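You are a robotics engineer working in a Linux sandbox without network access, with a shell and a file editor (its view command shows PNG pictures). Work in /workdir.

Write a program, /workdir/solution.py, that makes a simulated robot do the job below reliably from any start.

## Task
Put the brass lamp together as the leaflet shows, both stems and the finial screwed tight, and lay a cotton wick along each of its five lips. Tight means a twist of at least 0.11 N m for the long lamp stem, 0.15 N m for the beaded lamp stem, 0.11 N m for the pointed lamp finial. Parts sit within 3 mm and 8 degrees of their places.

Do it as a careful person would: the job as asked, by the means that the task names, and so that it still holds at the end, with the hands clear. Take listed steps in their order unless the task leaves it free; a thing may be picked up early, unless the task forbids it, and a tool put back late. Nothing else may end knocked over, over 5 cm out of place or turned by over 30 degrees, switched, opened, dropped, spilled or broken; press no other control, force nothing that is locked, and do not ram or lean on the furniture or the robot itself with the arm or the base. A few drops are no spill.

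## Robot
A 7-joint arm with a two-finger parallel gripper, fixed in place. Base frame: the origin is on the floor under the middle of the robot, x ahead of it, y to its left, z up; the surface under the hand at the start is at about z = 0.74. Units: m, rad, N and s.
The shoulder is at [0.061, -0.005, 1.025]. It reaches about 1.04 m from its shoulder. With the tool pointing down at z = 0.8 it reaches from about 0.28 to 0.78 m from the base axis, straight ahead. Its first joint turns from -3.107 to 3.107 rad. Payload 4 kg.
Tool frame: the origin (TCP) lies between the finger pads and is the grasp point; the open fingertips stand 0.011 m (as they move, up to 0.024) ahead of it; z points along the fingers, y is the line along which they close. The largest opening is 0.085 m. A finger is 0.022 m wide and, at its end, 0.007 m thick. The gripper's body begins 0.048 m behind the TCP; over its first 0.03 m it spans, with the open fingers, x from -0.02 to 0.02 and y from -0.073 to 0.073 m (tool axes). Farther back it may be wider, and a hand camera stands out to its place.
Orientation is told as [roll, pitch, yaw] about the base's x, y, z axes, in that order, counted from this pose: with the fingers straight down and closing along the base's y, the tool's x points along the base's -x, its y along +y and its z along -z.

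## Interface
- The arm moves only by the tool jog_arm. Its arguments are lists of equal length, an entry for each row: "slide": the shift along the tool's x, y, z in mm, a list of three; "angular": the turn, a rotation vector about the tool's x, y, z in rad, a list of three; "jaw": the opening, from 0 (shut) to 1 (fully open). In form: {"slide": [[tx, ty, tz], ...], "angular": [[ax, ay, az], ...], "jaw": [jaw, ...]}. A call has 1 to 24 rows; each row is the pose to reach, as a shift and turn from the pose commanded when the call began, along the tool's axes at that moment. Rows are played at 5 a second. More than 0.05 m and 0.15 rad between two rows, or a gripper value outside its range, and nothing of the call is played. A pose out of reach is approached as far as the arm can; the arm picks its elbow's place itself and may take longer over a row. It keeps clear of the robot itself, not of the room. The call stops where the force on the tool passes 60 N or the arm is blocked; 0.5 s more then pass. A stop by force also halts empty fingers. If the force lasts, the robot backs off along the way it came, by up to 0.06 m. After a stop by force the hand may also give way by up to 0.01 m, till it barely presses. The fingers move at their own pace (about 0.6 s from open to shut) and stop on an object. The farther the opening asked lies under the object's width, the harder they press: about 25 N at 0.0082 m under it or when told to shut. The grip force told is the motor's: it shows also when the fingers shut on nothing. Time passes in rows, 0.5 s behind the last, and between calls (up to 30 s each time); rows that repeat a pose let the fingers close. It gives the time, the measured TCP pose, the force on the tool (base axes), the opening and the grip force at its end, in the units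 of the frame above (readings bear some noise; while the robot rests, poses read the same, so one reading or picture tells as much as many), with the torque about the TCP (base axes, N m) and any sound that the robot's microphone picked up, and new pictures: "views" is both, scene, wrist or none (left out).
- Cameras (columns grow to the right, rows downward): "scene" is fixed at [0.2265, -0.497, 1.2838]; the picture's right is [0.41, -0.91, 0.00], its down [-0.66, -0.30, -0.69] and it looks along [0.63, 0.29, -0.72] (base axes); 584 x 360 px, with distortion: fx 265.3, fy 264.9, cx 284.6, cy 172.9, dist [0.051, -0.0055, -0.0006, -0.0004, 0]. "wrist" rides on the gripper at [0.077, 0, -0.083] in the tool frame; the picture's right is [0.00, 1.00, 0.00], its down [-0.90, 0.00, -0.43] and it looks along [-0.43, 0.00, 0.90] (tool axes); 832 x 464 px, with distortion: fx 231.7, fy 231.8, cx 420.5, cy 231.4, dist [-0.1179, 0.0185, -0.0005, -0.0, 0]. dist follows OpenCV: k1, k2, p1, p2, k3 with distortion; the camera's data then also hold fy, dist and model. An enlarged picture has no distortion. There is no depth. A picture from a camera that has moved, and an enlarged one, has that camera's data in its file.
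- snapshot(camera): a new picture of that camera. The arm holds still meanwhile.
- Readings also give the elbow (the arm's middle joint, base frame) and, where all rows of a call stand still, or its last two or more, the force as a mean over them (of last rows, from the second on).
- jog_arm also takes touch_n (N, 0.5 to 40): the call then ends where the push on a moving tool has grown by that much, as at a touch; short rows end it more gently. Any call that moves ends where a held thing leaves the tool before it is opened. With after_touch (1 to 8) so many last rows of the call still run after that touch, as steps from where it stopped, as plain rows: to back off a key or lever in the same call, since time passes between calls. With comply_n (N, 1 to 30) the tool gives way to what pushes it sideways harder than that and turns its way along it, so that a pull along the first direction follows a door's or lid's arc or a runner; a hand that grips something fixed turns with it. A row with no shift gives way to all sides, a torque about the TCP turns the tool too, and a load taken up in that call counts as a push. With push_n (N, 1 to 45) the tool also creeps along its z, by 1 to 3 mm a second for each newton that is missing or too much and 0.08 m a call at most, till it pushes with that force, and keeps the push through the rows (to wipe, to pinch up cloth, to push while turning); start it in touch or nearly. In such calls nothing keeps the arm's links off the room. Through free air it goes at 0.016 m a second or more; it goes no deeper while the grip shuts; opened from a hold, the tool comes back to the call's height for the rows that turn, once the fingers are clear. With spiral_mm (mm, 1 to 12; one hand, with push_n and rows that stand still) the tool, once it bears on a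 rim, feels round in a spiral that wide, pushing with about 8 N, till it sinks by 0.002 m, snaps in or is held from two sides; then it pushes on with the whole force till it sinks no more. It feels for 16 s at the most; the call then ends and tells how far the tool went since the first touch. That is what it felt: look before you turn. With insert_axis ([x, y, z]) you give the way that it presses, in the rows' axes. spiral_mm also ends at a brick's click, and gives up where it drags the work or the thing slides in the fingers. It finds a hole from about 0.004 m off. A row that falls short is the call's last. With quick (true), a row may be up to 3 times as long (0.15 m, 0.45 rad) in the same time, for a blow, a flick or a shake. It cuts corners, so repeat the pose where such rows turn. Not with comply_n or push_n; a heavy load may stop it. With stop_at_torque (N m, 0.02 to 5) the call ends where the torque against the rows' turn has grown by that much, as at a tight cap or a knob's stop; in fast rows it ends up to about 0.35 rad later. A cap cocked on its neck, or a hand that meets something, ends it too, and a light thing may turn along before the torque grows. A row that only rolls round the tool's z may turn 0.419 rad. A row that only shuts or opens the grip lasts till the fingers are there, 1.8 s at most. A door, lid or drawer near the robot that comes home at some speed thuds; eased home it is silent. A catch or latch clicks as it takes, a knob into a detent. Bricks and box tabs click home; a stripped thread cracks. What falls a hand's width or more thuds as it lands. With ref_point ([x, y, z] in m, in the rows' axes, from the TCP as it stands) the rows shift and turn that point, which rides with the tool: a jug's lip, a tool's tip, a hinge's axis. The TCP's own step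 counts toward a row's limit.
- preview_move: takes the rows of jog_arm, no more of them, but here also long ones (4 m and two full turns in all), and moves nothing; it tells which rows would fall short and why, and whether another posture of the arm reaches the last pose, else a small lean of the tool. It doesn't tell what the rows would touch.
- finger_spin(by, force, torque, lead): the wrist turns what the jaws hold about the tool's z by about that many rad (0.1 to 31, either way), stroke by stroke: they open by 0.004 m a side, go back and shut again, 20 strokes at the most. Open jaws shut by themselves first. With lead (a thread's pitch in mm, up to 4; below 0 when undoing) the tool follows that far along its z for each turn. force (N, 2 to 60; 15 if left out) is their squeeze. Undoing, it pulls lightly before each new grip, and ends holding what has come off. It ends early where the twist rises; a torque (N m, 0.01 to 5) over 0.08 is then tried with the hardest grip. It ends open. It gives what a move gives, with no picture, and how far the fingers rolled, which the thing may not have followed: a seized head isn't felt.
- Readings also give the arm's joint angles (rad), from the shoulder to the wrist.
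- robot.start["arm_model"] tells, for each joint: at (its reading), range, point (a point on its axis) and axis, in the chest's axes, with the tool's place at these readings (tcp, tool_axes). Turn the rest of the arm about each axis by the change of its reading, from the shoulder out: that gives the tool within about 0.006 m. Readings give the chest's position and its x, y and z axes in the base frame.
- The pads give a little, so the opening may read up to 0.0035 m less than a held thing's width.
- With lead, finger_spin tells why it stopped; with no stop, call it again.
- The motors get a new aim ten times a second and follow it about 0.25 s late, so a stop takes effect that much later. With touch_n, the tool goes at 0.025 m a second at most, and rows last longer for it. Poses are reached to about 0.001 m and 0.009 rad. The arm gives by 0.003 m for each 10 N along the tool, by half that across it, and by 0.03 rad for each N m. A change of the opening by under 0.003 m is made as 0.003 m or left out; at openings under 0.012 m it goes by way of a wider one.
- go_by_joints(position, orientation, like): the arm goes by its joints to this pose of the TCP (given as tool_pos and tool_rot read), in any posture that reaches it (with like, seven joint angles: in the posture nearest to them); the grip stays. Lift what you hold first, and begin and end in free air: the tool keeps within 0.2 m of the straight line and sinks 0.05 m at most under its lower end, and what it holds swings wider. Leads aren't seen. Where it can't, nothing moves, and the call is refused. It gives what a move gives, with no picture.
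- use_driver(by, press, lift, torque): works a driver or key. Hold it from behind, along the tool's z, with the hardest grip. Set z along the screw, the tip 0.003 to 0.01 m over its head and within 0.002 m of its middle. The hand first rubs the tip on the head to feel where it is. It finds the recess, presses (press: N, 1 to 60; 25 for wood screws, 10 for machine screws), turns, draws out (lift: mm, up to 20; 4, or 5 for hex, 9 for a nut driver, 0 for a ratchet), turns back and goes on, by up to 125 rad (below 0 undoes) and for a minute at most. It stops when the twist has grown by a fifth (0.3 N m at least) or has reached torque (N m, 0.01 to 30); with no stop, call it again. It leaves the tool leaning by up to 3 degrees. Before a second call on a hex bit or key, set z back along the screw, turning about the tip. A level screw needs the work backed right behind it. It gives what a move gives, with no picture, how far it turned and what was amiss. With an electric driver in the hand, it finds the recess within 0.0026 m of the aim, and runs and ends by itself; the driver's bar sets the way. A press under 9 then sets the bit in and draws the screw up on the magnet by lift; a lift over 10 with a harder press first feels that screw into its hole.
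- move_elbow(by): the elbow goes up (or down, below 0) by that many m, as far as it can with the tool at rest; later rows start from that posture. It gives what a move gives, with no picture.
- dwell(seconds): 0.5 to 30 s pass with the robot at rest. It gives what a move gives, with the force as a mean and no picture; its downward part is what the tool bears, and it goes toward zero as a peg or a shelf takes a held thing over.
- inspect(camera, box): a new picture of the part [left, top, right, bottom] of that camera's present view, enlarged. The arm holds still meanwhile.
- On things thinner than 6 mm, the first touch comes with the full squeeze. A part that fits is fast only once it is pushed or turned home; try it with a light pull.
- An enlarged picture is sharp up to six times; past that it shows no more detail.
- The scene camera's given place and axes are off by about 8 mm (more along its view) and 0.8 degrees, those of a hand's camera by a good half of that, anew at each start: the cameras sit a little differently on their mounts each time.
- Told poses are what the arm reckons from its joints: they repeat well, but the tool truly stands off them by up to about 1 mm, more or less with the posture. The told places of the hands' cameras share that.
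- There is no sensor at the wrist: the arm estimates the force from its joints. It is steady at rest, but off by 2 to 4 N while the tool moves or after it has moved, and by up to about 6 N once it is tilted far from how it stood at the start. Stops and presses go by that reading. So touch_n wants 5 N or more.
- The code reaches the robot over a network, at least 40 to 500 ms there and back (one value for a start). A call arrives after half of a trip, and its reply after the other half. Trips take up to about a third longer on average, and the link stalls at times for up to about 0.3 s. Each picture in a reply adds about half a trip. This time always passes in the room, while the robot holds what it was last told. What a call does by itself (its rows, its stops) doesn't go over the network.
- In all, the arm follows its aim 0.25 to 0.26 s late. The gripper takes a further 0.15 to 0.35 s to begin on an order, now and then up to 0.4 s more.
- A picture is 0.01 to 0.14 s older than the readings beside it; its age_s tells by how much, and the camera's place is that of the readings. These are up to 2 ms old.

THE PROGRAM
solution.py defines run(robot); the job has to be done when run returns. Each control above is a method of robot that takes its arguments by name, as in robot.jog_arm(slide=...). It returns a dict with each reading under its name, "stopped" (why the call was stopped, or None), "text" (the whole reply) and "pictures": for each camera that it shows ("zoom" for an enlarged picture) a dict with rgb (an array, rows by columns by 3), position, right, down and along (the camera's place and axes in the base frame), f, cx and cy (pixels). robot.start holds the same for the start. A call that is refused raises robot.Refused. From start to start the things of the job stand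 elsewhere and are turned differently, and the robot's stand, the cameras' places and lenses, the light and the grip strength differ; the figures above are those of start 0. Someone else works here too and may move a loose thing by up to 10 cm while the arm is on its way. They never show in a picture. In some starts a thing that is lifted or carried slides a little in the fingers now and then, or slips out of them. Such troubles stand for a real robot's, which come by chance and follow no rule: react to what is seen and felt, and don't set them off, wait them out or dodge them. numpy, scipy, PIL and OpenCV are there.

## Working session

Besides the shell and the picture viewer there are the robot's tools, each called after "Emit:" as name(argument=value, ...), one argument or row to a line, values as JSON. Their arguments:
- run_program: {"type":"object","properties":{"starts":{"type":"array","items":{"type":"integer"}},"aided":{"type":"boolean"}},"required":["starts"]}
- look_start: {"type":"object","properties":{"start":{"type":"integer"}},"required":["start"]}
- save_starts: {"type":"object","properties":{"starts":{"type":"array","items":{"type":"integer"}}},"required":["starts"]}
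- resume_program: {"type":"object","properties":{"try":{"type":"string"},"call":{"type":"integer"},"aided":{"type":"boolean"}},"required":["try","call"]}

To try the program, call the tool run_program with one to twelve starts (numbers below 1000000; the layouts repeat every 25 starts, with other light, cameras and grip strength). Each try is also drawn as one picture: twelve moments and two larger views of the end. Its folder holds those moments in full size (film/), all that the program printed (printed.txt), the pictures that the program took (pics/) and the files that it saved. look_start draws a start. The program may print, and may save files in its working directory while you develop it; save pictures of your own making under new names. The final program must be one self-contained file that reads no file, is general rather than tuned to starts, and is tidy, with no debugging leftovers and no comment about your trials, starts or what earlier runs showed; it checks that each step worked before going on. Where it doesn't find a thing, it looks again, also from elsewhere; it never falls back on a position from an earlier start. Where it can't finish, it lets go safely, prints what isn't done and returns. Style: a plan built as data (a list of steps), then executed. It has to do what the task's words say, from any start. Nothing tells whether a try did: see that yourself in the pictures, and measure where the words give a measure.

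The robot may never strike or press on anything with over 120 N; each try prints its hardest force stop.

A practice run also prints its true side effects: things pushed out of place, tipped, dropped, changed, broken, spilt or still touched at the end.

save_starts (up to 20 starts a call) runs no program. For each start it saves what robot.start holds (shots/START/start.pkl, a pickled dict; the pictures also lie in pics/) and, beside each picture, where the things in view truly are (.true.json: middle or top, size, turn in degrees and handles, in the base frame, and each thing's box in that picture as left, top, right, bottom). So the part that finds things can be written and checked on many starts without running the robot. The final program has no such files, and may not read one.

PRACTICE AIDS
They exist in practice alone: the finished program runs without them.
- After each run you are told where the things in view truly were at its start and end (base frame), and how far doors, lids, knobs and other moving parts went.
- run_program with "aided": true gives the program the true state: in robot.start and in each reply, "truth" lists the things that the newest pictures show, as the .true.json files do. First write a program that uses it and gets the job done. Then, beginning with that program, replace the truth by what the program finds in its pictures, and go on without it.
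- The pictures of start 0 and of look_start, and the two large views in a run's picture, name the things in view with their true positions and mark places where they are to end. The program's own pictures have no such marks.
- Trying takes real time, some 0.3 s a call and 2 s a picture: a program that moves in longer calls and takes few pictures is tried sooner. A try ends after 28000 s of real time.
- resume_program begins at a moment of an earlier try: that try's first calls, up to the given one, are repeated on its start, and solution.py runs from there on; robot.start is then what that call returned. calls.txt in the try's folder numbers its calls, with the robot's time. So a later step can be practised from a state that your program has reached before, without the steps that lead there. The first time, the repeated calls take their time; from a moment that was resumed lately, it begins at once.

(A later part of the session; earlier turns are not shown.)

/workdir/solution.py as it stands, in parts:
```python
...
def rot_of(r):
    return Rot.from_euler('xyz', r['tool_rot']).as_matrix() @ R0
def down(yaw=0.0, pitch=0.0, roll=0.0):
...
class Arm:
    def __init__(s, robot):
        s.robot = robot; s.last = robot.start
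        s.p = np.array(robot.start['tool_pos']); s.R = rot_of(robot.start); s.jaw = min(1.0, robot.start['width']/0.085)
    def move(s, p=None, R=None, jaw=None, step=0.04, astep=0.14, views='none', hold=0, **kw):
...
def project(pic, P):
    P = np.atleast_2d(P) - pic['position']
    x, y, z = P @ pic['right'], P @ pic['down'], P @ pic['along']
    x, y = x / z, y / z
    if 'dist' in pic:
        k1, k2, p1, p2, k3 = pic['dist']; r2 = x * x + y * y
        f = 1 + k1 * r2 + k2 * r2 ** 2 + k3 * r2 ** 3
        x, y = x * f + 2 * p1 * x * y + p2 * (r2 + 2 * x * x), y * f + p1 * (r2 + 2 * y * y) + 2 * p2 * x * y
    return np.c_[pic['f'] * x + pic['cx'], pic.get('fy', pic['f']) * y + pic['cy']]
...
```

```bash
cd /workdir
cat > dev/p1_vision.py <<'EOF'
import copy
from collections import namedtuple

import cv2
import numpy as np
from scipy.spatial.transform import Rotation

MM = 0.001
UP = np.array([0.0, 0.0, 1.0])
FINGERS_DOWN = np.diag([-1.0, 1.0, -1.0])


# ---------------------------------------------------------------- geometry

def turn(vector):
    return cv2.Rodrigues(np.asarray(vector, float))[0]


def turn_vector(matrix):
    return Rotation.from_matrix(matrix).as_rotvec()


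def unit(v):
    return v / np.maximum(np.linalg.norm(v, axis=-1, keepdims=True), 1e-12)


def turn_onto(a, b):
    """The smallest rotation that takes direction a to direction b."""
    cross = np.cross(a, b)
    if np.linalg.norm(cross) < 1e-9 and a @ b < 0:
        return turn(np.pi * unit(np.cross(a, [0.6, 0.8, 0.0])))
    return turn(unit(cross) * np.arctan2(np.linalg.norm(cross), a @ b))


def wrap(angle, period=2 * np.pi):
    return (angle + period / 2) % period - period / 2


def heading(angle):
    return np.array([np.cos(angle), np.sin(angle), 0.0])


def flat(v):
    return np.array([v[0], v[1], 0.0])


class Pose:
    def __init__(self, p, R=None):
        self.p = np.array(p, float)
        self.R = np.eye(3) if R is None else np.array(R, float)

    def __matmul__(self, other):
        return Pose(self.p + self.R @ other.p, self.R @ other.R)

    def inverse(self):
        return Pose(-self.R.T @ self.p, self.R.T)

    def apply(self, points):
        return np.asarray(points) @ self.R.T + self.p

    def shifted(self, shift):
        return Pose(self.p + shift, self.R)

    @property
    def axis(self):
        return self.R[:, 2]

    @property
    def tilt(self):
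        return np.arccos(np.clip(self.R[2, 2], -1, 1))

    @property
    def yaw(self):
        return np.arctan2(self.R[1, 0], self.R[0, 0])


def finger_reach(width):
    """How far the fingertips stand ahead of the TCP at this opening."""
    link = 57.15 * MM
    return 24 * MM - link + np.sqrt(link ** 2 - (width / 2 - 6 * MM) ** 2)


# ---------------------------------------------------------------- shapes

class Turned:
    """A turned body: (radius, height) in mm from its underside outward and up, with its sharp creases."""
    CELL = 0.2 * MM
    colour = 'brass'
    period = 0.0

    def __init__(self, profile, creases=(), colour='brass'):
        self.profile = np.array(profile, float) * MM
        self.creases, self.colour = set(creases), colour
        self.radius, self.height = self.profile.max(0)
        self.solid = np.zeros((int(self.height / self.CELL) + 3, int(self.radius / self.CELL) + 3), np.uint8)
        cv2.fillPoly(self.solid, [np.round(self.profile / self.CELL).astype(np.int32)], 1)
        self.solid = cv2.erode(self.solid, np.ones((5, 5), np.uint8))

    def hides(self, points, eye):
        """Which points (body frame) the body covers from the eye."""
        ray = unit(eye - points)
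        steps = np.arange(1 * MM, np.hypot(2 * self.radius, self.height), 1 * MM)
        nearest = -np.sum((points - [0, 0, self.height / 2]) * ray, 1)
        begin = np.maximum(nearest - np.hypot(self.radius, self.height / 2), 0)
        q = points[:, None] + ray[:, None] * (begin[:, None] + steps)[..., None]
        i = np.round(q[..., 2] / self.CELL).astype(int)
        j = np.round(np.hypot(q[..., 0], q[..., 1]) / self.CELL).astype(int)
        within = (i >= 0) & (i < self.solid.shape[0]) & (j < self.solid.shape[1])
        return (self.solid[i * within, j * within] * within).any(1)

    def contour(self, eye):
        """Points and tangents (body frame) of the edges that show from the eye."""
        rz, reach, side = self.profile, np.hypot(eye[0], eye[1]), np.arctan2(eye[1], eye[0])
        along = np.diff(rz, axis=0)
        normal = unit(np.c_[along[:, 1], -along[:, 0]])
        points, tangents = [], []

        def facing(k, angles):
            return normal[k, 0] * (reach * np.cos(angles - side) - rz[k, 0]) + normal[k, 1] * (eye[2] - rz[k, 1]) > 0

        for k in range(1, len(rz) - 1):
            r, z = rz[k]
            if r < 2.5 * MM or along[k - 1, 0] * along[k, 1] - along[k - 1, 1] * along[k, 0] <= 0:
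                continue
            angles = np.linspace(0, 2 * np.pi, int(16 + r / (0.45 * MM)), endpoint=False)
            below, above = facing(k - 1, angles), facing(k, angles)
            a = angles[below | above if k in self.creases else below != above]
            points.append(np.c_[r * np.cos(a), r * np.sin(a), np.full(len(a), z)])
            tangents.append(np.c_[-np.sin(a), np.cos(a), np.zeros(len(a))])
        for k in range(len(along)):
            count = int(np.linalg.norm(along[k]) / (1.8 * MM))
            if count == 0 or normal[k, 0] < 0.1:
                continue
            cosine = (normal[k, 0] * rz[k, 0] - normal[k, 1] * (eye[2] - rz[k, 1])) / (normal[k, 0] * reach + 1e-12)
            if abs(cosine) > 0.98:
                continue
            r, z = (rz[k] + along[k] * (np.arange(count)[:, None] + 0.5) / count).T
            for a in side + np.arccos(cosine) * np.array([-1, 1]):
                points.append(np.c_[r * np.cos(a), r * np.sin(a), z])
                tangents.append(np.tile(unit(along[k, 0] * heading(a) + along[k, 1] * UP), (count, 1)))
        points, tangents = np.vstack(points), np.vstack(tangents)
        shown = ~self.hides(points, eye)
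        return points[shown], tangents[shown]

    def patches(self):
        """Convex point sets (body frame) that together cover the body."""
        a = np.linspace(0, 2 * np.pi, 20, endpoint=False)
        rings = [np.c_[r * np.cos(a), r * np.sin(a), np.full(len(a), z)] for r, z in self.profile]
        return np.array([np.vstack(pair) for pair in zip(rings, rings[1:])])


# ---------------------------------------------------------------- pictures

class View:
    """A picture with its camera; mount corrects the told camera pose, hand tells where the fingers are."""

    def __init__(self, picture, mount=None, hand=None, width=0.085):
        u, _, vt = np.linalg.svd(np.c_[picture['right'], picture['down'], picture['along']])
        self.told = Pose(picture['position'], u @ vt)
        self.camera = self.told if mount is None else self.told @ mount
        self.hand, self.width = hand, width
        self.focal = np.array([picture['f'], picture.get('fy', picture['f'])])
        self.centre = np.array([picture['cx'], picture['cy']])
        self.dist = np.array(picture.get('dist', np.zeros(5)), float)
        self.rgb = picture['rgb']
        self.size = np.array(self.rgb.shape[1::-1])
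        r, g, b = cv2.split(cv2.GaussianBlur(self.rgb.astype(np.float32), (0, 0), 0.7))
        self.channels = cv2.merge([0.2 * (r + g + b), g - b, r - g])
        self.grain = 1.0 + np.median(np.linalg.norm(self.channels[::4, 1::4] - self.channels[::4, ::4][:, :len(self.channels[0, 1::4])], axis=2))

    def project(self, points):
        q = (np.asarray(points) - self.camera.p) @ self.camera.R
        depth = np.maximum(q[..., 2], 1e-3)
        x, y = q[..., 0] / depth, q[..., 1] / depth
        k1, k2, p1, p2, _ = self.dist
        r2 = np.minimum(x * x + y * y, 9.0)
        gain = 1 + k1 * r2 + k2 * r2 * r2
        return np.stack([x * gain + 2 * p1 * x * y + p2 * (r2 + 2 * x * x),
                         y * gain + p1 * (r2 + 2 * y * y) + 2 * p2 * x * y], -1) * self.focal + self.centre

    def on_plane(self, pixels, z):
        """Where the pixels' rays meet the level z."""
        K = np.array([[self.focal[0], 0, self.centre[0]], [0, self.focal[1], self.centre[1]], [0, 0, 1]])
        xy = cv2.undistortPointsIter(np.asarray(pixels, float).reshape(-1, 1, 2), K, self.dist, None, None, (3, 30, 1e-6))
        rays = np.c_[xy[:, 0], np.ones(len(xy))] @ self.camera.R.T
        return self.camera.p + rays * (z - self.camera.p[2]) / np.minimum(rays[:, 2:], -1e-3)

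    def scale(self, point):
        """Pixels per metre near the point."""
        return self.focal[0] / np.linalg.norm(point - self.camera.p)

    def shows(self, points, margin=4):
        """Which points lie in the picture and are not behind the gripper."""
        pixels = self.project(points)
        shown = np.all((pixels > margin) & (pixels < self.size - margin), axis=-1)
        shown &= (points - self.camera.p) @ self.camera.axis > 0.02
        if self.hand is not None:
            to_hand = self.hand.inverse()
            q, eye, tip = to_hand.apply(points), to_hand.apply(self.camera.p), finger_reach(self.width)
            for x in (12 * MM, 0.0, -12 * MM):
                share = (eye[0] - x) / np.maximum(eye[0] - q[:, 0], 1e-6)
                _, y, z = (eye + (q - eye) * share[:, None]).T
                beyond = np.abs(y) - self.width / 2
                finger = (z < tip + 1.5 * MM) & (beyond > -0.4 * MM) & (beyond < 9 * MM + 0.9 * (tip - z))
                knuckle = (z < tip - 42 * MM) & (beyond > -8 * MM - 0.6 * (tip - 42 * MM - z)) & (np.abs(y) < 0.08)
                shown &= ~((share < 1) & (finger | knuckle))
        return shown

    def slopes(self, pixels, normals, span):
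        """Strength of the colour change across each edge point, every half pixel within the span."""
        steps = np.arange(-span - 1, span + 1.01, 0.5)
        sideways = np.c_[-normals[:, 1], normals[:, 0]]
        total = 0
        for aside in (-1.5, 0.0, 1.5):
            q = (pixels[:, None] + sideways[:, None] * aside + normals[:, None] * steps[:, None]).astype(np.float32)
            total = total + cv2.remap(self.channels, q[..., 0], q[..., 1], cv2.INTER_LINEAR, borderMode=cv2.BORDER_REPLICATE)
        return steps[1:-1], np.linalg.norm(total[:, 2:] - total[:, :-2], axis=2) / 3

    def edges(self, pixels, normals, span):
        """For each point the distance along its normal to the likeliest edge, and a weight from 0 to 1."""
        steps, slope = self.slopes(pixels, normals, span)
        inner = slope[:, 1:-1]
        peaks = (inner >= slope[:, 2:]) & (inner > slope[:, :-2])
        merit = np.sqrt(inner) * np.exp(-0.5 * (steps[1:-1] / (0.6 * span)) ** 2) * peaks
        best, rows = merit.argmax(1) + 1, np.arange(len(pixels))
        before, at, after = slope[rows, best - 1], slope[rows, best], slope[rows, best + 1]
        offset = steps[best] + np.clip(0.25 * (before - after) / np.minimum(before - 2 * at + after, -1e-6), -0.5, 0.5)
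        return offset, np.clip(at / self.grain - 1, 0, 2) / 2 * peaks.any(1)


# ---------------------------------------------------------------- fitting shapes to pictures

def outline(view, shape, pose, screens=()):
    """The shape's edge points (body frame) that the view can show, with their pixels and normals."""
    points, tangents = shape.contour(pose.inverse().apply(view.camera.p))
    world = pose.apply(points)
    shown = view.shows(world)
    for other, where in screens:
        back = where.inverse()
        shown &= ~other.hides(back.apply(world), back.apply(view.camera.p))
    points, tangents = points[shown], tangents[shown]
    pixels = view.project(pose.apply(points))
    along = unit(view.project(pose.apply(points + 0.2 * MM * tangents)) - pixels)
    return points, pixels, np.c_[along[:, 1], -along[:, 0]]


def nudged(pose, change, pivot):
    """The pose shifted by change[:3] and turned by change[3:] about its pivot (body frame)."""
    R = turn(change[3:]) @ pose.R
    return Pose(pose.apply(pivot) + change[:3] - R @ pivot, R)


def solve_step(slopes, misses, weights, offset, spread, softness):
    """A robust Gauss-Newton step; offset is the way gone from the prior, spread its standard deviation."""
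    step, prior = np.zeros(len(spread)), 1 / np.maximum(spread, 1e-7) ** 2
    for _ in range(5):
        w = weights / (1 + ((misses - slopes @ step) / softness) ** 2) ** 2 / (4 + softness ** 2)
        step = np.linalg.solve(slopes.T @ (slopes * w[:, None]) + np.diag(prior), slopes.T @ (w * misses) - prior * offset)
    return step


Fit = namedtuple('Fit', 'pose quality count')


def fit(views, shape, pose, spread, search=2 * MM, screens=(), pivot=None):
    """Draws the shape's edges onto those of the views. Quality is the share of them that is found there."""
    pivot = np.array([0, 0, shape.height / 2]) if pivot is None else pivot
    spread, change = np.array(spread, float), np.zeros(6)
    finest = max(1.5, 0.35 * MM * views[0].scale(pose.p))
    span = max(finest, search * views[0].scale(pose.p))
    spans = [span] + [s for s in span * 0.6 ** np.arange(8) if s > finest] + [finest] * 2
    for span in spans:
        slopes, misses, weights = [], [], []
        now = nudged(pose, change, pivot)
        for view in views:
            points, pixels, normals = outline(view, shape, now, screens)
            if len(points) < 8:
                continue
            miss, weight = view.edges(pixels, normals, span)
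            moved = [view.project(nudged(pose, change + 1e-5 * e, pivot).apply(points)) for e in np.eye(6)]
            slopes.append(np.array([np.sum((m - pixels) * normals, 1) for m in moved]).T / 1e-5)
            misses.append(miss)
            weights.append(weight)
        if not slopes:
            return Fit(pose, 0.0, 0)
        slopes, misses, weights = np.vstack(slopes), np.concatenate(misses), np.concatenate(weights)
        step = solve_step(slopes, misses, weights, change, spread, span / 2)
        change += step
    found = weights * (np.abs(misses - slopes @ step) < 0.5 * finest)
    return Fit(nudged(pose, change, pivot), found.mean(), len(found))


def calibrate(views, shape, pose, mount):
    """The camera's true place on its mount, from views of one upright thing, and that thing's fit in each."""
    spread = np.array([10 * MM] * 3 + [0.02] * 3 + [20 * MM] * 3)
    change = np.zeros(9)

    def state(c):
        return mount @ Pose(c[:3], turn(c[3:6])), pose.shifted(c[6:])

    seen = []
    for view, own in views:
        points, pixels, normals = outline(view, shape, own)
        miss, weight = view.edges(pixels, normals, 2.0)
        seen.append((copy.copy(view), points @ own.R.T, pixels + normals * miss[:, None], normals, weight))

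    def misses(c):
        trial_mount, trial_pose = state(c)
        out = []
        for view, points, pixels, normals, _ in seen:
            view.camera = view.told @ trial_mount
            out.append(np.sum((pixels - view.project(points + trial_pose.p)) * normals, 1))
        return np.concatenate(out)

    weights = np.concatenate([s[4] for s in seen])
    for softness in (30, 10, 3, 1.5, 1, 1):
        miss = misses(change)
        slopes = np.array([miss - misses(change + 1e-5 * e) for e in np.eye(9)]).T / 1e-5
        change += solve_step(slopes, miss, weights, change, spread, softness)
    return state(change)
EOF
cat > dev/tools.py <<'EOF'
import sys, pickle; sys.path.insert(0, '/workdir/dev')
import numpy as np, cv2
np.set_printoptions(suppress=True, precision=3, linewidth=170)
def hand_of(r, V):
    return V.Pose(r['tool_pos'], V.Rotation.from_euler('xyz', r['tool_rot']).as_matrix() @ V.FINGERS_DOWN)
def draw(V, view, items, crop=None, screens=()):
    im = view.rgb.copy()
    if crop:
        c = view.project(items[0][1].apply([0, 0, items[0][0].height / 2])); s = crop[1]
        M = np.array([[s, 0, crop[0] / 2 - s * c[0]], [0, s, crop[0] / 2 - s * c[1]]]); im = cv2.warpAffine(im, M, (crop[0], crop[0]), flags=cv2.INTER_CUBIC)
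    else: M = np.array([[1., 0, 0], [0, 1, 0]])
    for shape, pose in items:
        p, px, n = V.outline(view, shape, pose, screens)
        if not len(p): continue
        d, w = view.edges(px, n, 2.0)
        for q, dd, ww in zip(px @ M[:, :2].T + M[:, 2], d, w):
            cv2.circle(im, (int(q[0] * 16), int(q[1] * 16)), 16, (0, 255, 255) if abs(dd) < 0.9 and ww > 0.3 else (255, 0, 255), -1, cv2.LINE_AA, 4)
    return im[::-1, ::-1].copy()
def mont(ims, cols, out='/tmp/a.png', sc=1.0, labels=None):
    h = max(i.shape[0] for i in ims); w = max(i.shape[1] for i in ims)
    M = np.zeros((-(-len(ims) // cols) * h, cols * w, 3), np.uint8)
    for k, im in enumerate(ims):
        im = im.copy()
        if labels: cv2.putText(im, str(labels[k]), (3, 16), 0, 0.55, (0, 255, 0), 2)
        M[k // cols * h:k // cols * h + im.shape[0], k % cols * w:k % cols * w + im.shape[1]] = im
    if sc != 1: M = cv2.resize(M, None, fx=sc, fy=sc, interpolation=cv2.INTER_AREA)
    cv2.imwrite(out, M[:, :, ::-1])
EOF
cat > dev/prof.py <<'EOF'
STUD = lambda z0, z1: [(3.7, z0), (3.7, z1 - 1.5), (2.9, z1), (0, z1)]
P = dict(
foot=([(0,0),(63,0),(64,1),(64,4.5),(63,5.5),(58.5,6),(58.5,10),(44,21),(24,29),(17.5,35),(20,37),(20,41.5),(19.5,42)]+STUD(42,49.5), [6,12]),
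long=([(0,0),(17,0),(17,11),(11,14.5),(15,24),(15,40),(10,55.5),(15,60),(15,67.5),(14.5,68)]+STUD(68,91.5), [2,9]),
beaded=([(0,0),(15,0),(15,11),(10,14.5),(13,18.5),(9,23.5),(13,28.7),(9,34),(13,39),(9,44),(14,48.5),(14,55.5),(13.5,56)]+STUD(56,107.5), [2,12]),
finial=([(0,0),(13,0),(13,11),(8,14.5),(13.5,22),(13.5,31),(6.5,44),(8,48),(4,54),(1,66),(0,66)], [2]),
ring=([(4.6,0),(14,0),(26.5,2.5),(28.5,4),(28.5,12),(26.5,13.5),(14,16),(4.6,16),(4.6,0)], [4,7]),
dish=([(4.6,0),(25,0),(36,3),(40,9),(38.5,9),(34,5),(11.5,3),(11.5,17.5),(11,18),(4.6,18),(4.6,0)], [8,9]),
)
EOF
cat > /tmp/v.py <<'EOF'
import sys; sys.path.insert(0,'dev')
from tools import *
import p1_vision as V, time
from prof import P
S={k:V.Turned(*v) for k,v in P.items()}
log = pickle.load(open('runs/009_start1/log.pkl','rb'))
def views(name,m): return [V.View(e['zooms'][name],m,hand_of(e['r'],V),e['r']['width']) for e in log if name in e['zooms']]
m=V.Pose([0,0,0]); pose=V.Pose([0.57,-0.108,0.74])
for it in range(2):
    t=time.time()
    vs=views('lamp foot',m); fs=[V.fit([v],S['foot'],pose,[0.01,0.01,0.01,0.02,0.02,0],search=0.008 if it==0 else 0.002) for v in vs]
    for f in fs: print(f.pose.p*1000,np.degrees(f.pose.tilt).round(2),f.quality.round(2),f.count)
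    m,pose=V.calibrate([(v,f.pose) for v,f in zip(vs,fs)],S['foot'],pose,m)
    print('mount',m.p*1000,np.degrees(V.turn_vector(m.R)),pose.p*1000,time.time()-t)
pickle.dump((m.p,m.R),open('dev/m9.pkl','wb'))
ims=[draw(V,views('lamp foot',m)[-1],[(S['foot'],pose)],(400,1.2))]
for n,k,p in (('long lamp stem','long',[0.734,0.083,0.744]),('beaded lamp stem','beaded',[0.739,0.192,0.744]),('pointed lamp finial','finial',[0.614,0.088,0.744]),('lamp ring','ring',[0.619,0.198,0.744]),('round drip dish','dish',[0.542,-0.276,0.748])):
    vs=views(n,m); f=V.fit(vs,S[k],V.Pose(p),[0.01,0.01,0.01,0,0,0],0.003); print(k,f.pose.p*1000,f.quality)
    ims.append(draw(V,vs[2 if k=='dish' else 1],[(S[k],f.pose)],(400,1.1 if k=='dish' else 1.6)))
mont(ims,3)
EOF
python3 /tmp/v.py
```

```text
[ 571.107 -108.497  740.423] 0.29 0.62 452
[ 570.021 -107.567  740.31 ] 0.38 0.58 451
[ 572.029 -108.97   740.115] 0.35 0.64 451
[ 571.125 -107.818  740.126] 0.56 0.66 452
[ 570.241 -107.819  740.565] 0.51 0.62 451
[ 570.258 -107.772  740.556] 0.51 0.63 451
[ 571.555 -109.764  739.01 ] 0.33 0.61 451
[ 572.572 -110.326  739.201] 0.21 0.46 450
[ 571.504 -109.267  740.739] 0.25 0.53 445
[ 571.523 -112.758  738.013] 0.26 0.55 448
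mount [-0.821 -1.29   1.026] [-0.106 -0.114  0.242] [ 570.638 -108.994  739.405] 0.599625825881958
[ 570.362 -109.612  739.181] 0.32 0.6 452
[ 570.418 -108.753  738.995] 0.44 0.58 451
[ 570.825 -109.122  738.812] 0.43 0.66 451
[ 570.844 -109.006  738.837] 0.66 0.65 452
[ 570.719 -108.926  739.225] 0.61 0.62 451
[ 570.736 -108.89   739.242] 0.59 0.63 451
[ 570.033 -109.332  738.238] 0.39 0.61 451
[ 570.196 -108.786  739.849] 0.22 0.61 450
[ 570.55  -108.829  739.331] 0.35 0.52 445
[ 570.506 -108.974  739.899] 0.23 0.63 447
mount [-0.823 -1.577  1.332] [-0.137 -0.106  0.249] [ 570.632 -108.961  739.089] 0.40061044692993164
long [735.104  83.82  742.987] 0.71774477
beaded [739. 192. 744.] 0.0
finial [614.459  88.171 743.453] 0.38449362
ring [617.719 201.176 741.597] 0.62903583
dish [ 543.583 -279.004  746.555] 0.16802922
```

View /tmp/a.png

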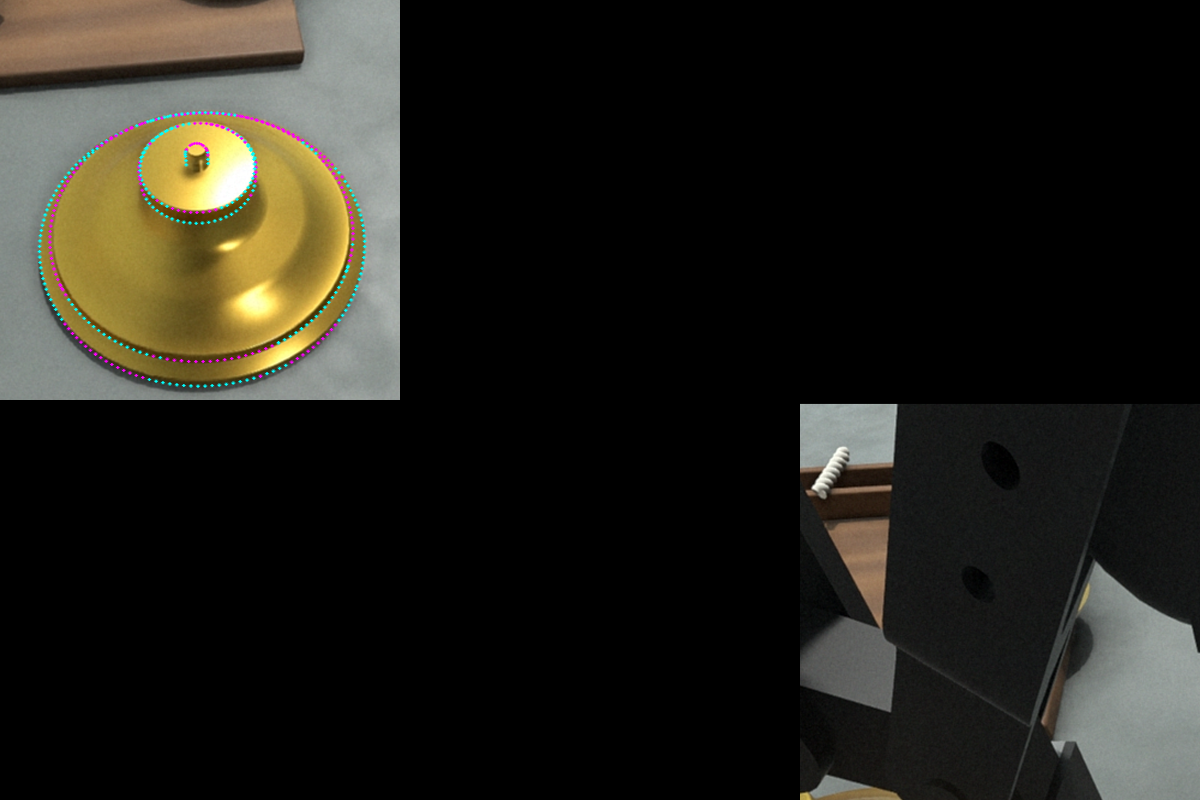

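```bash
cd /workdir; python3 - <<'EOF'
import pickle
log = pickle.load(open('runs/009_start1/log.pkl','rb'))
for i,e in enumerate(log):
    r=e['r']
    if 9<i<28: print(i,list(e['zooms']),r['tool_pos'],r['tool_rot'],r['joint angles'],[l for l in r['text'].split('\n')[12:] if 'chest' not in l])
EOF
```

```text
10 ['lamp foot'] [0.5691, -0.0356, 0.8604] [0.014, 0.021, -1.654] [-0.094, 0.653, -0.016, 1.566, -0.014, 0.909, 1.578] []
11 ['star oil bowl'] [0.38, -0.3062, 0.8421] [0.014, 0.021, -1.654] [-0.805, 0.571, -0.03, 1.81, -0.014, 0.764, 2.278] []
12 ['star oil bowl'] [0.3864, -0.2367, 0.8339] [0.014, 0.021, -1.653] [-0.679, 0.52, -0.04, 1.955, -0.009, 0.665, 2.14] []
13 ['star oil bowl'] [0.3905, -0.1962, 0.8046] [0.014, 0.021, -1.653] [-0.59, 0.553, -0.04, 2.044, -0.007, 0.541, 2.049] []
14 ['star oil bowl'] [0.3864, -0.2368, 0.8244] [-0.009, 0.024, -2.555] [-0.489, 0.541, 0.225, 1.97, -0.23, 0.654, 1.454] []
15 ['star oil bowl'] [0.3646, -0.2159, 0.8138] [0.026, 0.005, -0.754] [-0.855, 0.543, -0.291, 2.059, 0.227, 0.571, 2.801] []
16 ['star oil bowl'] [0.4269, -0.239, 0.8345] [0.025, -0.012, -0.056] [-1.138, 0.756, -0.848, 1.815, 0.682, 0.892, 3.063] []
17 ['star oil bowl'] [0.337, -0.2333, 0.7934] [0.024, -0.014, -0.056] [-1.368, 0.803, -0.96, 2.094, 0.953, 0.77, 2.882] []
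18 ['round drip dish'] [0.3919, -0.1432, 0.8459] [0.012, 0.019, -1.651] [-0.909, 0.52, -0.654, 2.065, 0.457, 0.695, 1.454] []
19 ['round drip dish'] [0.3984, -0.0733, 0.8376] [0.012, 0.021, -1.653] [-0.707, 0.506, -0.63, 2.126, 0.463, 0.635, 1.25] []
20 ['round drip dish'] [0.4023, -0.033, 0.8083] [0.012, 0.022, -1.653] [-0.524, 0.559, -0.548, 2.166, 0.527, 0.532, 1.075] []
21 ['round drip dish'] [0.3988, -0.0732, 0.8272] [-0.01, 0.024, -2.555] [-0.499, 0.473, -0.344, 2.142, 0.25, 0.553, 0.565] []
22 ['round drip dish'] [0.3769, -0.0531, 0.8176] [0.026, 0.01, -0.754] [-0.806, 0.6, -0.84, 2.215, 0.744, 0.625, 1.812] []
23 ['round drip dish'] [0.4381, -0.0759, 0.8373] [0.022, -0.012, -0.056] [-0.906, 0.756, -1.047, 1.993, 0.834, 0.89, 2.492] []
24 ['round drip dish'] [0.3484, -0.0691, 0.797] [0.022, -0.012, -0.058] [-0.941, 0.691, -0.951, 2.309, 1.007, 0.63, 2.302] []
25 ['lamp ring'] [0.7482, -0.1921, 0.859] [0.012, 0.024, -1.653] [-0.349, 1.272, -0.538, 0.297, 0.487, 1.604, 1.686] []
26 ['lamp ring'] [0.7535, -0.1315, 0.8513] [0.014, 0.022, -1.653] [-0.298, 1.222, -0.534, 0.452, 0.476, 1.511, 1.564] []
27 ['lamp ring'] [0.7514, -0.1611, 0.8494] [-0.005, 0.024, -2.553] [-0.311, 1.229, -0.417, 0.41, 0.372, 1.52, 0.737] []
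```

```bash
cd /workdir; python3 - <<'EOF'
import pickle
log = pickle.load(open('runs/009_start1/log.pkl','rb'))
for i,e in enumerate(log[:9]):
    r=e['r']
    print(i,r['tool_pos'],r['tool_rot'],r['joint angles'],r['stopped'],[l for l in r['text'].split('\n') if not l.startswith(('t:','tool_','wrist_f','mean','torque','width','gripper_f','joint angles','elbow','chest'))])
EOF
```

```text
0 [0.5502, -0.0506, 1.0497] [0.0, 0.0, 0.0] [-0.559, 0.571, -0.829, 1.248, 0.41, 1.491, 2.923] None ["joints allow a turn about the tool's z of: [6.283, -0.524]"]
1 [0.5702, 0.0119, 0.97] [0.0, -0.002, 0.0] [-0.414, 0.663, -0.787, 1.365, 0.469, 1.304, 2.754] None ["joints allow a turn about the tool's z of: [6.283, -0.698]"]
2 [0.5699, -0.2288, 0.9699] [0.0, -0.002, 0.0] [-0.894, 0.895, -1.126, 1.155, 0.784, 1.515, 3.061] None ["joints allow a turn about the tool's z of: [6.283, 0.0]"]
3 [0.5702, -0.1084, 0.8999] [-0.003, 0.002, -1.204] [-0.658, 0.791, -0.829, 1.431, 0.6, 1.189, 1.688] None ["joints allow a turn about the tool's z of: [5.934, -1.745]"]
4 [0.5697, -0.1086, 0.9003] [0.0, -0.002, 0.0] [-0.761, 0.906, -1.105, 1.433, 0.819, 1.3, 2.738] None ["joints allow a turn about the tool's z of: [6.283, -0.524]"]
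5 [0.5681, -0.1091, 0.8993] [0.002, -0.002, 0.64] [-0.737, 1.504, -2.046, 1.44, 1.562, 2.049, 3.06] None ['out of reach, approached as far as the arm can: row 6 (row 6: joint 6, 7 at its end (1 is at the shoulder); short by 0.002 m and 0.157 rad)', "joints allow a turn about the tool's z of: [6.109, 0.0]"]
6 [0.5683, -0.1088, 0.8999] [0.002, 0.0, 0.639] [-0.735, 1.503, -2.044, 1.438, 1.562, 2.049, 3.058] None ['out of reach, approached as far as the arm can: row 1 (row 1: joint 6, 7 at its end (1 is at the shoulder); short by 0.0 m and 0.14 rad)', "joints allow a turn about the tool's z of: [6.109, 0.0]"]
7 [0.6421, -0.1226, 0.8992] [-0.391, 0.021, -1.653] [-0.199, 1.253, -0.014, 0.227, 0.04, 2.053, 1.696] None ['out of reach, approached as far as the arm can: row 18 (row 18: joint 6 at its end (1 is at the shoulder); short by 0.005 m and 0.105 rad)', "joints allow a turn about the tool's z of: [4.887, -1.396]"]
8 [0.4828, -0.1099, 0.8984] [0.412, 0.023, -1.653] [-0.532, 0.305, -0.23, 2.171, -0.176, 0.281, 1.969] None ["joints allow a turn about the tool's z of: [6.109, -2.443]"]
```

```bash
cd /workdir
python3 - <<'EOF'
import pickle
for s in range(12):
    d=pickle.load(open(f'/workdir/shots/{s}/start.pkl','rb')); print(s,d['joint angles'],d['arm_model']['point'][1],d['chest position'])
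EOF
cat > dev/p2_arm.py <<'EOF'


# ---------------------------------------------------------------- the arm

FULL_OPENING = 0.085
WRIST_LENGTH = 0.31
WRIST_REACH = 0.715


class Trouble(Exception):
    """A step did not come out as it should."""


def hand_pose(position, yaw, lean=(0.0, 0.0, 0.0)):
    """The tool with its fingers down; at yaw 0 its camera is on the side of -x."""
    return Pose(position, turn(lean) @ turn(yaw * UP) @ FINGERS_DOWN)


def yaw_and_lean(hand):
    lean = turn_onto(-UP, hand.axis)
    return Pose(hand.p, lean.T @ hand.R @ FINGERS_DOWN).yaw, turn_vector(lean)


class Arm:
    """Moves the tool to poses in the base frame and takes the hand camera's pictures."""

    def __init__(self, robot):
        self.robot = robot
        self.mount = Pose([0, 0, 0])
        self.shoulder = np.add(robot.start['chest position'], robot.start['arm_model']['point'][1])
        self.note(robot.start)
        self.aim, self.opening = self.hand, min(self.width, FULL_OPENING)

    def note(self, reply):
        self.reply = reply
        self.hand = Pose(reply['tool_pos'], Rotation.from_euler('xyz', reply['tool_rot']).as_matrix() @ FINGERS_DOWN)
        self.width, self.force = reply['width'], np.array(reply.get('mean force', reply['wrist_force']))
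        return reply

    def bearing(self, position):
        return np.arctan2(*(position - self.shoulder)[1::-1])

    def wrist_angle(self, hand):
        """About where the last joint stands at this pose."""
        return wrap(yaw_and_lean(hand)[0] - self.bearing(hand.p) - np.pi)

    def stretch(self, hand):
        return np.linalg.norm(hand.p - WRIST_LENGTH * hand.axis - self.shoulder)

    def within_reach(self, hand):
        """The pose, leaning outward as far as the arm's length makes it necessary."""
        lean = turn(0.01 * np.cross(heading(self.bearing(hand.p)), UP))
        for _ in range(70):
            if self.stretch(hand) <= WRIST_REACH:
                break
            hand = Pose(hand.p, lean @ hand.R)
        return hand

    def play(self, poses, **options):
        """Runs through the poses; tells whether a touch or a stop ended that early."""
        while poses:
            rows, poses = poses[:21], poses[21:]
            steps = [self.aim.inverse() @ pose for pose in rows]
            reply = self.note(self.robot.jog_arm(
                slide=[(step.p / MM).tolist() for step in steps],
                angular=[turn_vector(step.R).tolist() for step in steps],
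                jaw=[self.opening / FULL_OPENING] * len(rows), views='none', **options))
            if reply['stopped'] or 'out of reach' in reply['text']:
                self.aim = self.hand
                return True
            self.aim = rows[-1]
        return False

    def line(self, start, goal, pace, wrist):
        """Poses from start, where the last joint is at wrist, straight to goal, easing in and out."""
        (yaw, lean), (_, goal_lean) = yaw_and_lean(start), yaw_and_lean(goal)
        here = wrist + wrap(self.wrist_angle(start) - wrist)
        swing = self.wrist_angle(goal) - here + self.bearing(goal.p) - self.bearing(start.p)
        if abs(wrap(swing)) < 0.3 and abs(here + wrap(swing)) < 3.5:
            swing = wrap(swing)
        rows = max(np.linalg.norm(goal.p - start.p) / pace, np.hypot(swing, np.linalg.norm(goal_lean - lean)) / 0.125)
        speeds = np.array([1.0] if rows <= 0.5 else [0.5] + [1.0] * int(np.ceil(rows - 1)) + [0.5])
        poses = [hand_pose(start.p + s * (goal.p - start.p), yaw + s * swing, lean + s * (goal_lean - lean))
                 for s in np.cumsum(speeds) / speeds.sum()]
        return poses, here + swing - self.bearing(goal.p) + self.bearing(start.p)

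    def move(self, *goals, pace=0.04, opening=None, rest=1, **options):
        """Goes straight from goal to goal; tells whether it was stopped on the way."""
        self.opening = self.opening if opening is None else opening
        poses, start, wrist = [], self.aim, self.reply['joint angles'][6]
        for goal in goals:
            part, wrist = self.line(start, goal, pace, wrist)
            poses, start = poses + part, goal
        return self.play(poses + poses[-1:] * rest, **options)

    def jaws(self, opening):
        self.opening = opening
        self.play([self.aim] * 4)

    def view(self, picture):
        return View(picture, self.mount, self.hand, self.width)

    def look(self):
        self.wide = self.robot.snapshot(camera='wrist')['pictures']['wrist']
        return self.view(self.wide)

    def zoom(self, points):
        """An enlarged picture that takes in the points."""
        frame = self.lens
        frame.camera = self.hand @ self.bracket @ self.mount
        pixels = frame.project(points)
        low, high = pixels.min(0), pixels.max(0)
        half = frame.size * np.clip(np.max((high - low + 16) / frame.size), 1 / 6, 0.7) / 2
        middle = np.clip((low + high) / 2, half, frame.size - half)
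        box = [int(v) for v in np.r_[middle - half, middle + half]]
        return self.view(self.robot.inspect(camera='wrist', box=box)['pictures']['zoom'])
EOF
python3 - <<'EOF'
s=open('/workdir/dev/p2_arm.py').read()
s=s.replace("""        self.aim, self.opening = self.hand, min(self.width, FULL_OPENING)
""","""        self.aim, self.opening = self.hand, min(self.width, FULL_OPENING)
        self.lens = View(robot.start['pictures']['wrist'])
        self.bracket = self.hand.inverse() @ self.lens.told
""").replace("""        self.wide = self.robot.snapshot(camera='wrist')['pictures']['wrist']
        return self.view(self.wide)
""","""        return self.view(self.robot.snapshot(camera='wrist')['pictures']['wrist'])
""")
open('/workdir/dev/p2_arm.py','w').write(s)
EOF
cat dev/p1_vision.py dev/p2_arm.py > solution.py; cat >> solution.py <<'EOF'
import pickle
def run(robot):
    a = Arm(robot)
    T = {t['name']: t for t in robot.start['truth']}
    log = []
    pics = []
    oldview = a.view
    def view(p): pics.append(p); return oldview(p)
    a.view = view
    def shot(p, yaw, n, lean=(0, 0, 0), wide=False):
        h = a.within_reach(hand_pose(p, yaw, lean))
        if a.move(h): print('STOP', a.reply['text'])
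        print(n, (a.hand.p - h.p).round(4) * 1000, turn_vector(a.hand.R @ h.R.T).round(3), a.reply['joint angles'], round(a.wrist_angle(h), 2))
        e = {'r': {k: v for k, v in a.reply.items() if k != 'pictures'}, 'zooms': {}}
        if wide or not n: a.look(); e['pic'] = pics[-1]
        if n:
            s = np.array(T[n]['size']) * 0.52; s[:2] = s[:2].max()
            a.zoom(np.array(T[n]['centre']) + np.array([[s[0] * np.cos(t), s[0] * np.sin(t), z * s[2]] for t in np.arange(12) * 0.5236 for z in (-1, 1)])); e['zooms'][n] = pics[-1]
        log.append(e)
    shot([0.52, -0.05, 1.05], -0.9, None)
    c = np.array(T['lamp foot']['centre']); F = 'lamp foot'
    shot([c[0], c[1] + 0.12, 0.97], -1.2, F, wide=True)
    shot([c[0], c[1] - 0.12, 0.97], -1.2, F, wide=True)
    for yaw in (-1.0, -2.2, 2.8, 1.5): shot([c[0], c[1], 0.9], yaw, F)
    shot([c[0], c[1]+0.06, 0.9], 1.57, F, (-0.35, 0, 0))
    shot([c[0], c[1]-0.06, 0.9], 1.57, F, (0.35, 0, 0))
    shot([c[0]-0.06, c[1], 0.88], 1.57, F, (0, -0.35, 0))
    shot([c[0], c[1]-0.05, 0.86], 1.57, F)
    for n in ('star oil bowl', 'round drip dish'):
        c = np.array(T[n]['centre'])
        for yaw, d, h in ((0.3, 0.07, 0.85), (0.3, -0.04, 0.815), (0.9, 0.0, 0.83), (1.6, -0.05, 0.81), (2.4, 0.02, 0.84), (4.5, 0.04, 0.84), (5.2, -0.04, 0.82)):
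            shot([c[0] + d * np.cos(yaw), c[1] + d * np.sin(yaw), h], yaw, n)
        a.move(a.within_reach(hand_pose([c[0], c[1], 0.92], 5.2)))
    for n, h in (('lamp ring', 0.02), ('pointed lamp finial', 0.02), ('long lamp stem', 0.04), ('beaded lamp stem', 0.05)):
        c = np.array(T[n]['centre'])
        a.move(a.within_reach(hand_pose([c[0], c[1], 0.92], 5.2)))
        for yaw, d, hh in ((5.6, 0.03, 0.87), (5.0, -0.04, 0.86), (1.6, 0.0, 0.86), (1.0, -0.05, 0.86)):
            shot([c[0] + d * np.cos(yaw), c[1] + d * np.sin(yaw), hh + h], yaw, n, wide=(yaw == 5.6))
    pickle.dump(log, open('log.pkl', 'wb'))
EOF
```

```text
0 [0.176, 0.557, 0.74, 1.407, -0.375, 1.323, -2.559] [0.0609, -0.0053, 0.0] [0.0001, -0.0001, 1.0248]
1 [-0.262, 0.377, -0.916, 1.464, 0.298, 1.445, 2.484] [0.0586, -0.0052, 0.0] [-0.0001, -0.0, 1.0249]
2 [0.848, 0.267, -0.033, 1.501, 0.009, 1.375, 2.262] [0.064, -0.0036, 0.0] [0.0001, -0.0, 1.0249]
3 [-0.333, 0.4, -1.086, 1.475, 0.354, 1.478, 2.391] [0.0582, -0.0051, 0.0] [-0.0001, -0.0001, 1.0248]
4 [-0.375, 0.368, 0.435, 1.297, -0.154, 1.508, -2.347] [0.058, -0.005, 0.0] [0.0001, 0.0001, 1.0247]
5 [-0.347, 0.412, -1.065, 1.545, 0.363, 1.398, 2.396] [0.0582, -0.0051, 0.0] [0.0, -0.0001, 1.0249]
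6 [-0.473, 0.599, -1.14, 1.405, 0.541, 1.473, 2.492] [0.0575, -0.0048, 0.0] [0.0, -0.0001, 1.0249]
7 [-0.81, 0.279, -0.002, 1.639, 0.0, 1.222, -2.332] [0.0561, -0.0037, 0.0] [-0.0, -0.0001, 1.0246]
8 [-0.801, 0.25, 0.003, 1.438, 0.0, 1.456, -2.337] [0.0561, -0.0037, 0.0] [0.0, 0.0002, 1.0246]
9 [-0.995, 0.26, 0.003, 1.424, -0.002, 1.457, -2.142] [0.0555, -0.0029, 0.0] [-0.0, 0.0001, 1.0248]
10 [-0.08, 0.401, -0.768, 1.389, 0.276, 1.463, 2.463] [0.0596, -0.0054, 0.0] [-0.0, -0.0002, 1.0249]
11 [-0.045, 0.26, 0.649, 1.473, -0.159, 1.461, -2.445] [0.0598, -0.0054, 0.0] [-0.0001, 0.0, 1.0248]
```

Emit:
run_program(
  starts=[10],
  aided=true,
)

```text
start 10: the program ran to its end; ended at 157 s after 102 calls; force stops 0; side effects: none; picture: runs/010_start10/film.png
truly, at the start (base frame, m): lamp foot middle [0.584, -0.045, 0.765], turned -90.0 degrees; lamp ring middle [0.536, 0.224, 0.752], turned 86.0 degrees; round drip dish middle [0.544, -0.261, 0.757], turned -84.0 degrees; star oil bowl middle [0.661, -0.225, 0.761], turned -88.0 degrees; cotton wick middle [0.514, -0.359, 0.76], turned -88.0 degrees; cotton wick middle [0.56, -0.357, 0.76], turned -88.0 degrees; cotton wick middle [0.606, -0.355, 0.76], turned -88.0 degrees; cotton wick middle [0.652, -0.354, 0.76], turned -88.0 degrees; cotton wick middle [0.698, -0.352, 0.76], turned -88.0 degrees; long lamp stem middle [0.648, 0.106, 0.79], turned 86.0 degrees; beaded lamp stem middle [0.656, 0.216, 0.798], turned 86.0 degrees; pointed lamp finial middle [0.528, 0.114, 0.777], turned 86.0 degrees; lamp stem tray middle [0.592, 0.165, 0.746], turned -94.0 degrees; blue napkin middle [0.592, 0.419, 0.754], its own corners [[0.614, 0.45, 0.741], [0.668, 0.398, 0.742], [0.64, 0.367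, 0.749], [0.5, 0.501, 0.741]], 33% lying open
truly, at the end (base frame, m): lamp foot middle [0.584, -0.045, 0.765], turned -90.0 degrees; lamp ring middle [0.536, 0.224, 0.752], turned 86.0 degrees; round drip dish middle [0.544, -0.261, 0.757], turned -84.0 degrees; star oil bowl middle [0.661, -0.225, 0.761], turned -88.0 degrees; cotton wick middle [0.514, -0.359, 0.76], turned -88.0 degrees; cotton wick middle [0.56, -0.357, 0.76], turned -88.0 degrees; cotton wick middle [0.606, -0.355, 0.76], turned -88.0 degrees; cotton wick middle [0.652, -0.354, 0.76], turned -88.0 degrees; cotton wick middle [0.698, -0.352, 0.76], turned -88.0 degrees; long lamp stem middle [0.648, 0.106, 0.79], turned 86.0 degrees; beaded lamp stem middle [0.656, 0.216, 0.798], turned 86.0 degrees; pointed lamp finial middle [0.528, 0.114, 0.777], turned 86.0 degrees; lamp stem tray middle [0.592, 0.165, 0.746], turned -94.0 degrees; blue napkin middle [0.592, 0.419, 0.754], its own corners [[0.614, 0.45, 0.741], [0.668, 0.398, 0.742], [0.64, 0.367, 0.749], [0.5, 0.501, 0.741]], 33% lying open; lamp leaflet middle [0.871, -0.145, 0.873], turned -88.0 degrees
618, 1.223, -2.04] -2.44
round drip dish [-0.5  0.   0.3] [-0.001 -0.004 -0.   ] [-0.138, 0.838, 0.717, 1.569, -0.632, 0.976, -1.787] -2.3
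round drip dish [ 0.6 -0.3  0.2] [ 0.     0.    -0.003] [-0.176, 0.831, 0.581, 1.435, -0.494, 1.023, -1.377] -1.76
round drip dish [ 0.1 -0.7  0.1] [-0.002  0.003 -0.001] [-0.367, 0.881, 0.393, 1.326, -0.354, 1.004, -0.723] -0.98
round drip dish [-0.3 -0.2  0.1] [ 0.001 -0.001 -0.003] [-0.372, 0.728, 0.197, 1.497, -0.164, 0.932, -0.126] -0.27
round drip dish [-0.2 -0.5 -0.2] [-0.002 -0.002  0.001] [-0.752, 0.824, -0.349, 1.349, 0.302, 1.018, 1.707] 1.91
round drip dish [ 0.2 -0.3  0.5] [-0.003 -0.004  0.004] [-0.756, 0.801, -0.517, 1.552, 0.468, 0.909, 2.143] 2.5
lamp ring [ 0.2 -0.4  0. ] [-0.001 -0.002  0.   ] [0.044, 0.777, -0.641, 1.379, 0.482, 1.141, 1.712] 2.06
lamp ring [ 0.5 -0.8 -0.1] [-0.003  0.002  0.004] [0.239, 0.742, -0.483, 1.417, 0.367, 1.077, 1.072] 1.34
lamp ring [ 0.3 -0.5 -0.3] [ 0.    -0.005  0.004] [0.672, 0.679, 0.396, 1.482, -0.283, 1.033, -1.749] -1.99
lamp ring [ 0.3 -0.7 -0.2] [ 0.003 -0.001  0.   ] [0.735, 0.621, 0.559, 1.644, -0.384, 0.984, -2.187] -2.54
pointed lamp finial [ 0.  -0.9 -0.1] [-0.002  0.001 -0.003] [-0.169, 0.686, -0.6, 1.534, 0.426, 1.054, 1.918] 2.26
pointed lamp finial [ 0.2 -0.6 -0.2] [-0.001  0.004 -0.005] [0.037, 0.628, -0.443, 1.62, 0.311, 0.969, 1.269] 1.53
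pointed lamp finial [-0.2 -0.6 -0.1] [-0.002 -0.003 -0.005] [0.529, 0.599, 0.452, 1.651, -0.302, 0.956, -1.517] -1.79
pointed lamp finial [ 0.3 -0.7 -0.2] [-0.003 -0.001  0.002] [0.576, 0.562, 0.62, 1.773, -0.393, 0.93, -1.932] -2.32
long lamp stem [-0.1 -1.  -0.4] [-0.001 -0.002 -0.003] [-0.073, 0.902, -0.522, 0.988, 0.414, 1.34, 2.087] 2.31
long lamp stem [ 0.1 -0.6  0.4] [-0.003 -0.001 -0.003] [0.063, 0.831, -0.391, 1.124, 0.305, 1.241, 1.421] 1.6
long lamp stem [ 0.1 -0.4  0. ] [-0.001 -0.003  0.   ] [0.367, 0.815, 0.405, 1.136, -0.305, 1.244, -1.522] -1.73
long lamp stem [-0.3 -0.7  0.5] [ 0.001 -0.006 -0.002] [0.41, 0.763, 0.574, 1.299, -0.415, 1.194, -1.957] -2.26
beaded lamp stem [ 0.2 -0.8 -0.1] [-0.003 -0.    -0.001] [0.157, 0.977, -0.466, 0.766, 0.386, 1.459, 1.983] 2.14
beaded lamp stem [ 0.8 -0.8 -0.1] [ 0.003 -0.002 -0.003] [0.276, 0.929, -0.351, 0.874, 0.284, 1.372, 1.306] 1.44
beaded lamp stem [ 0.5 -0.8  0.4] [ 0.    -0.003 -0.003] [0.483, 0.897, 0.354, 0.918, -0.281, 1.363, -1.742] -1.9
beaded lamp stem [ 0.6 -0.8  0.7] [ 0.004 -0.003 -0.   ] [0.52, 0.81, 0.489, 1.133, -0.367, 1.276, -2.201] -2.45
```

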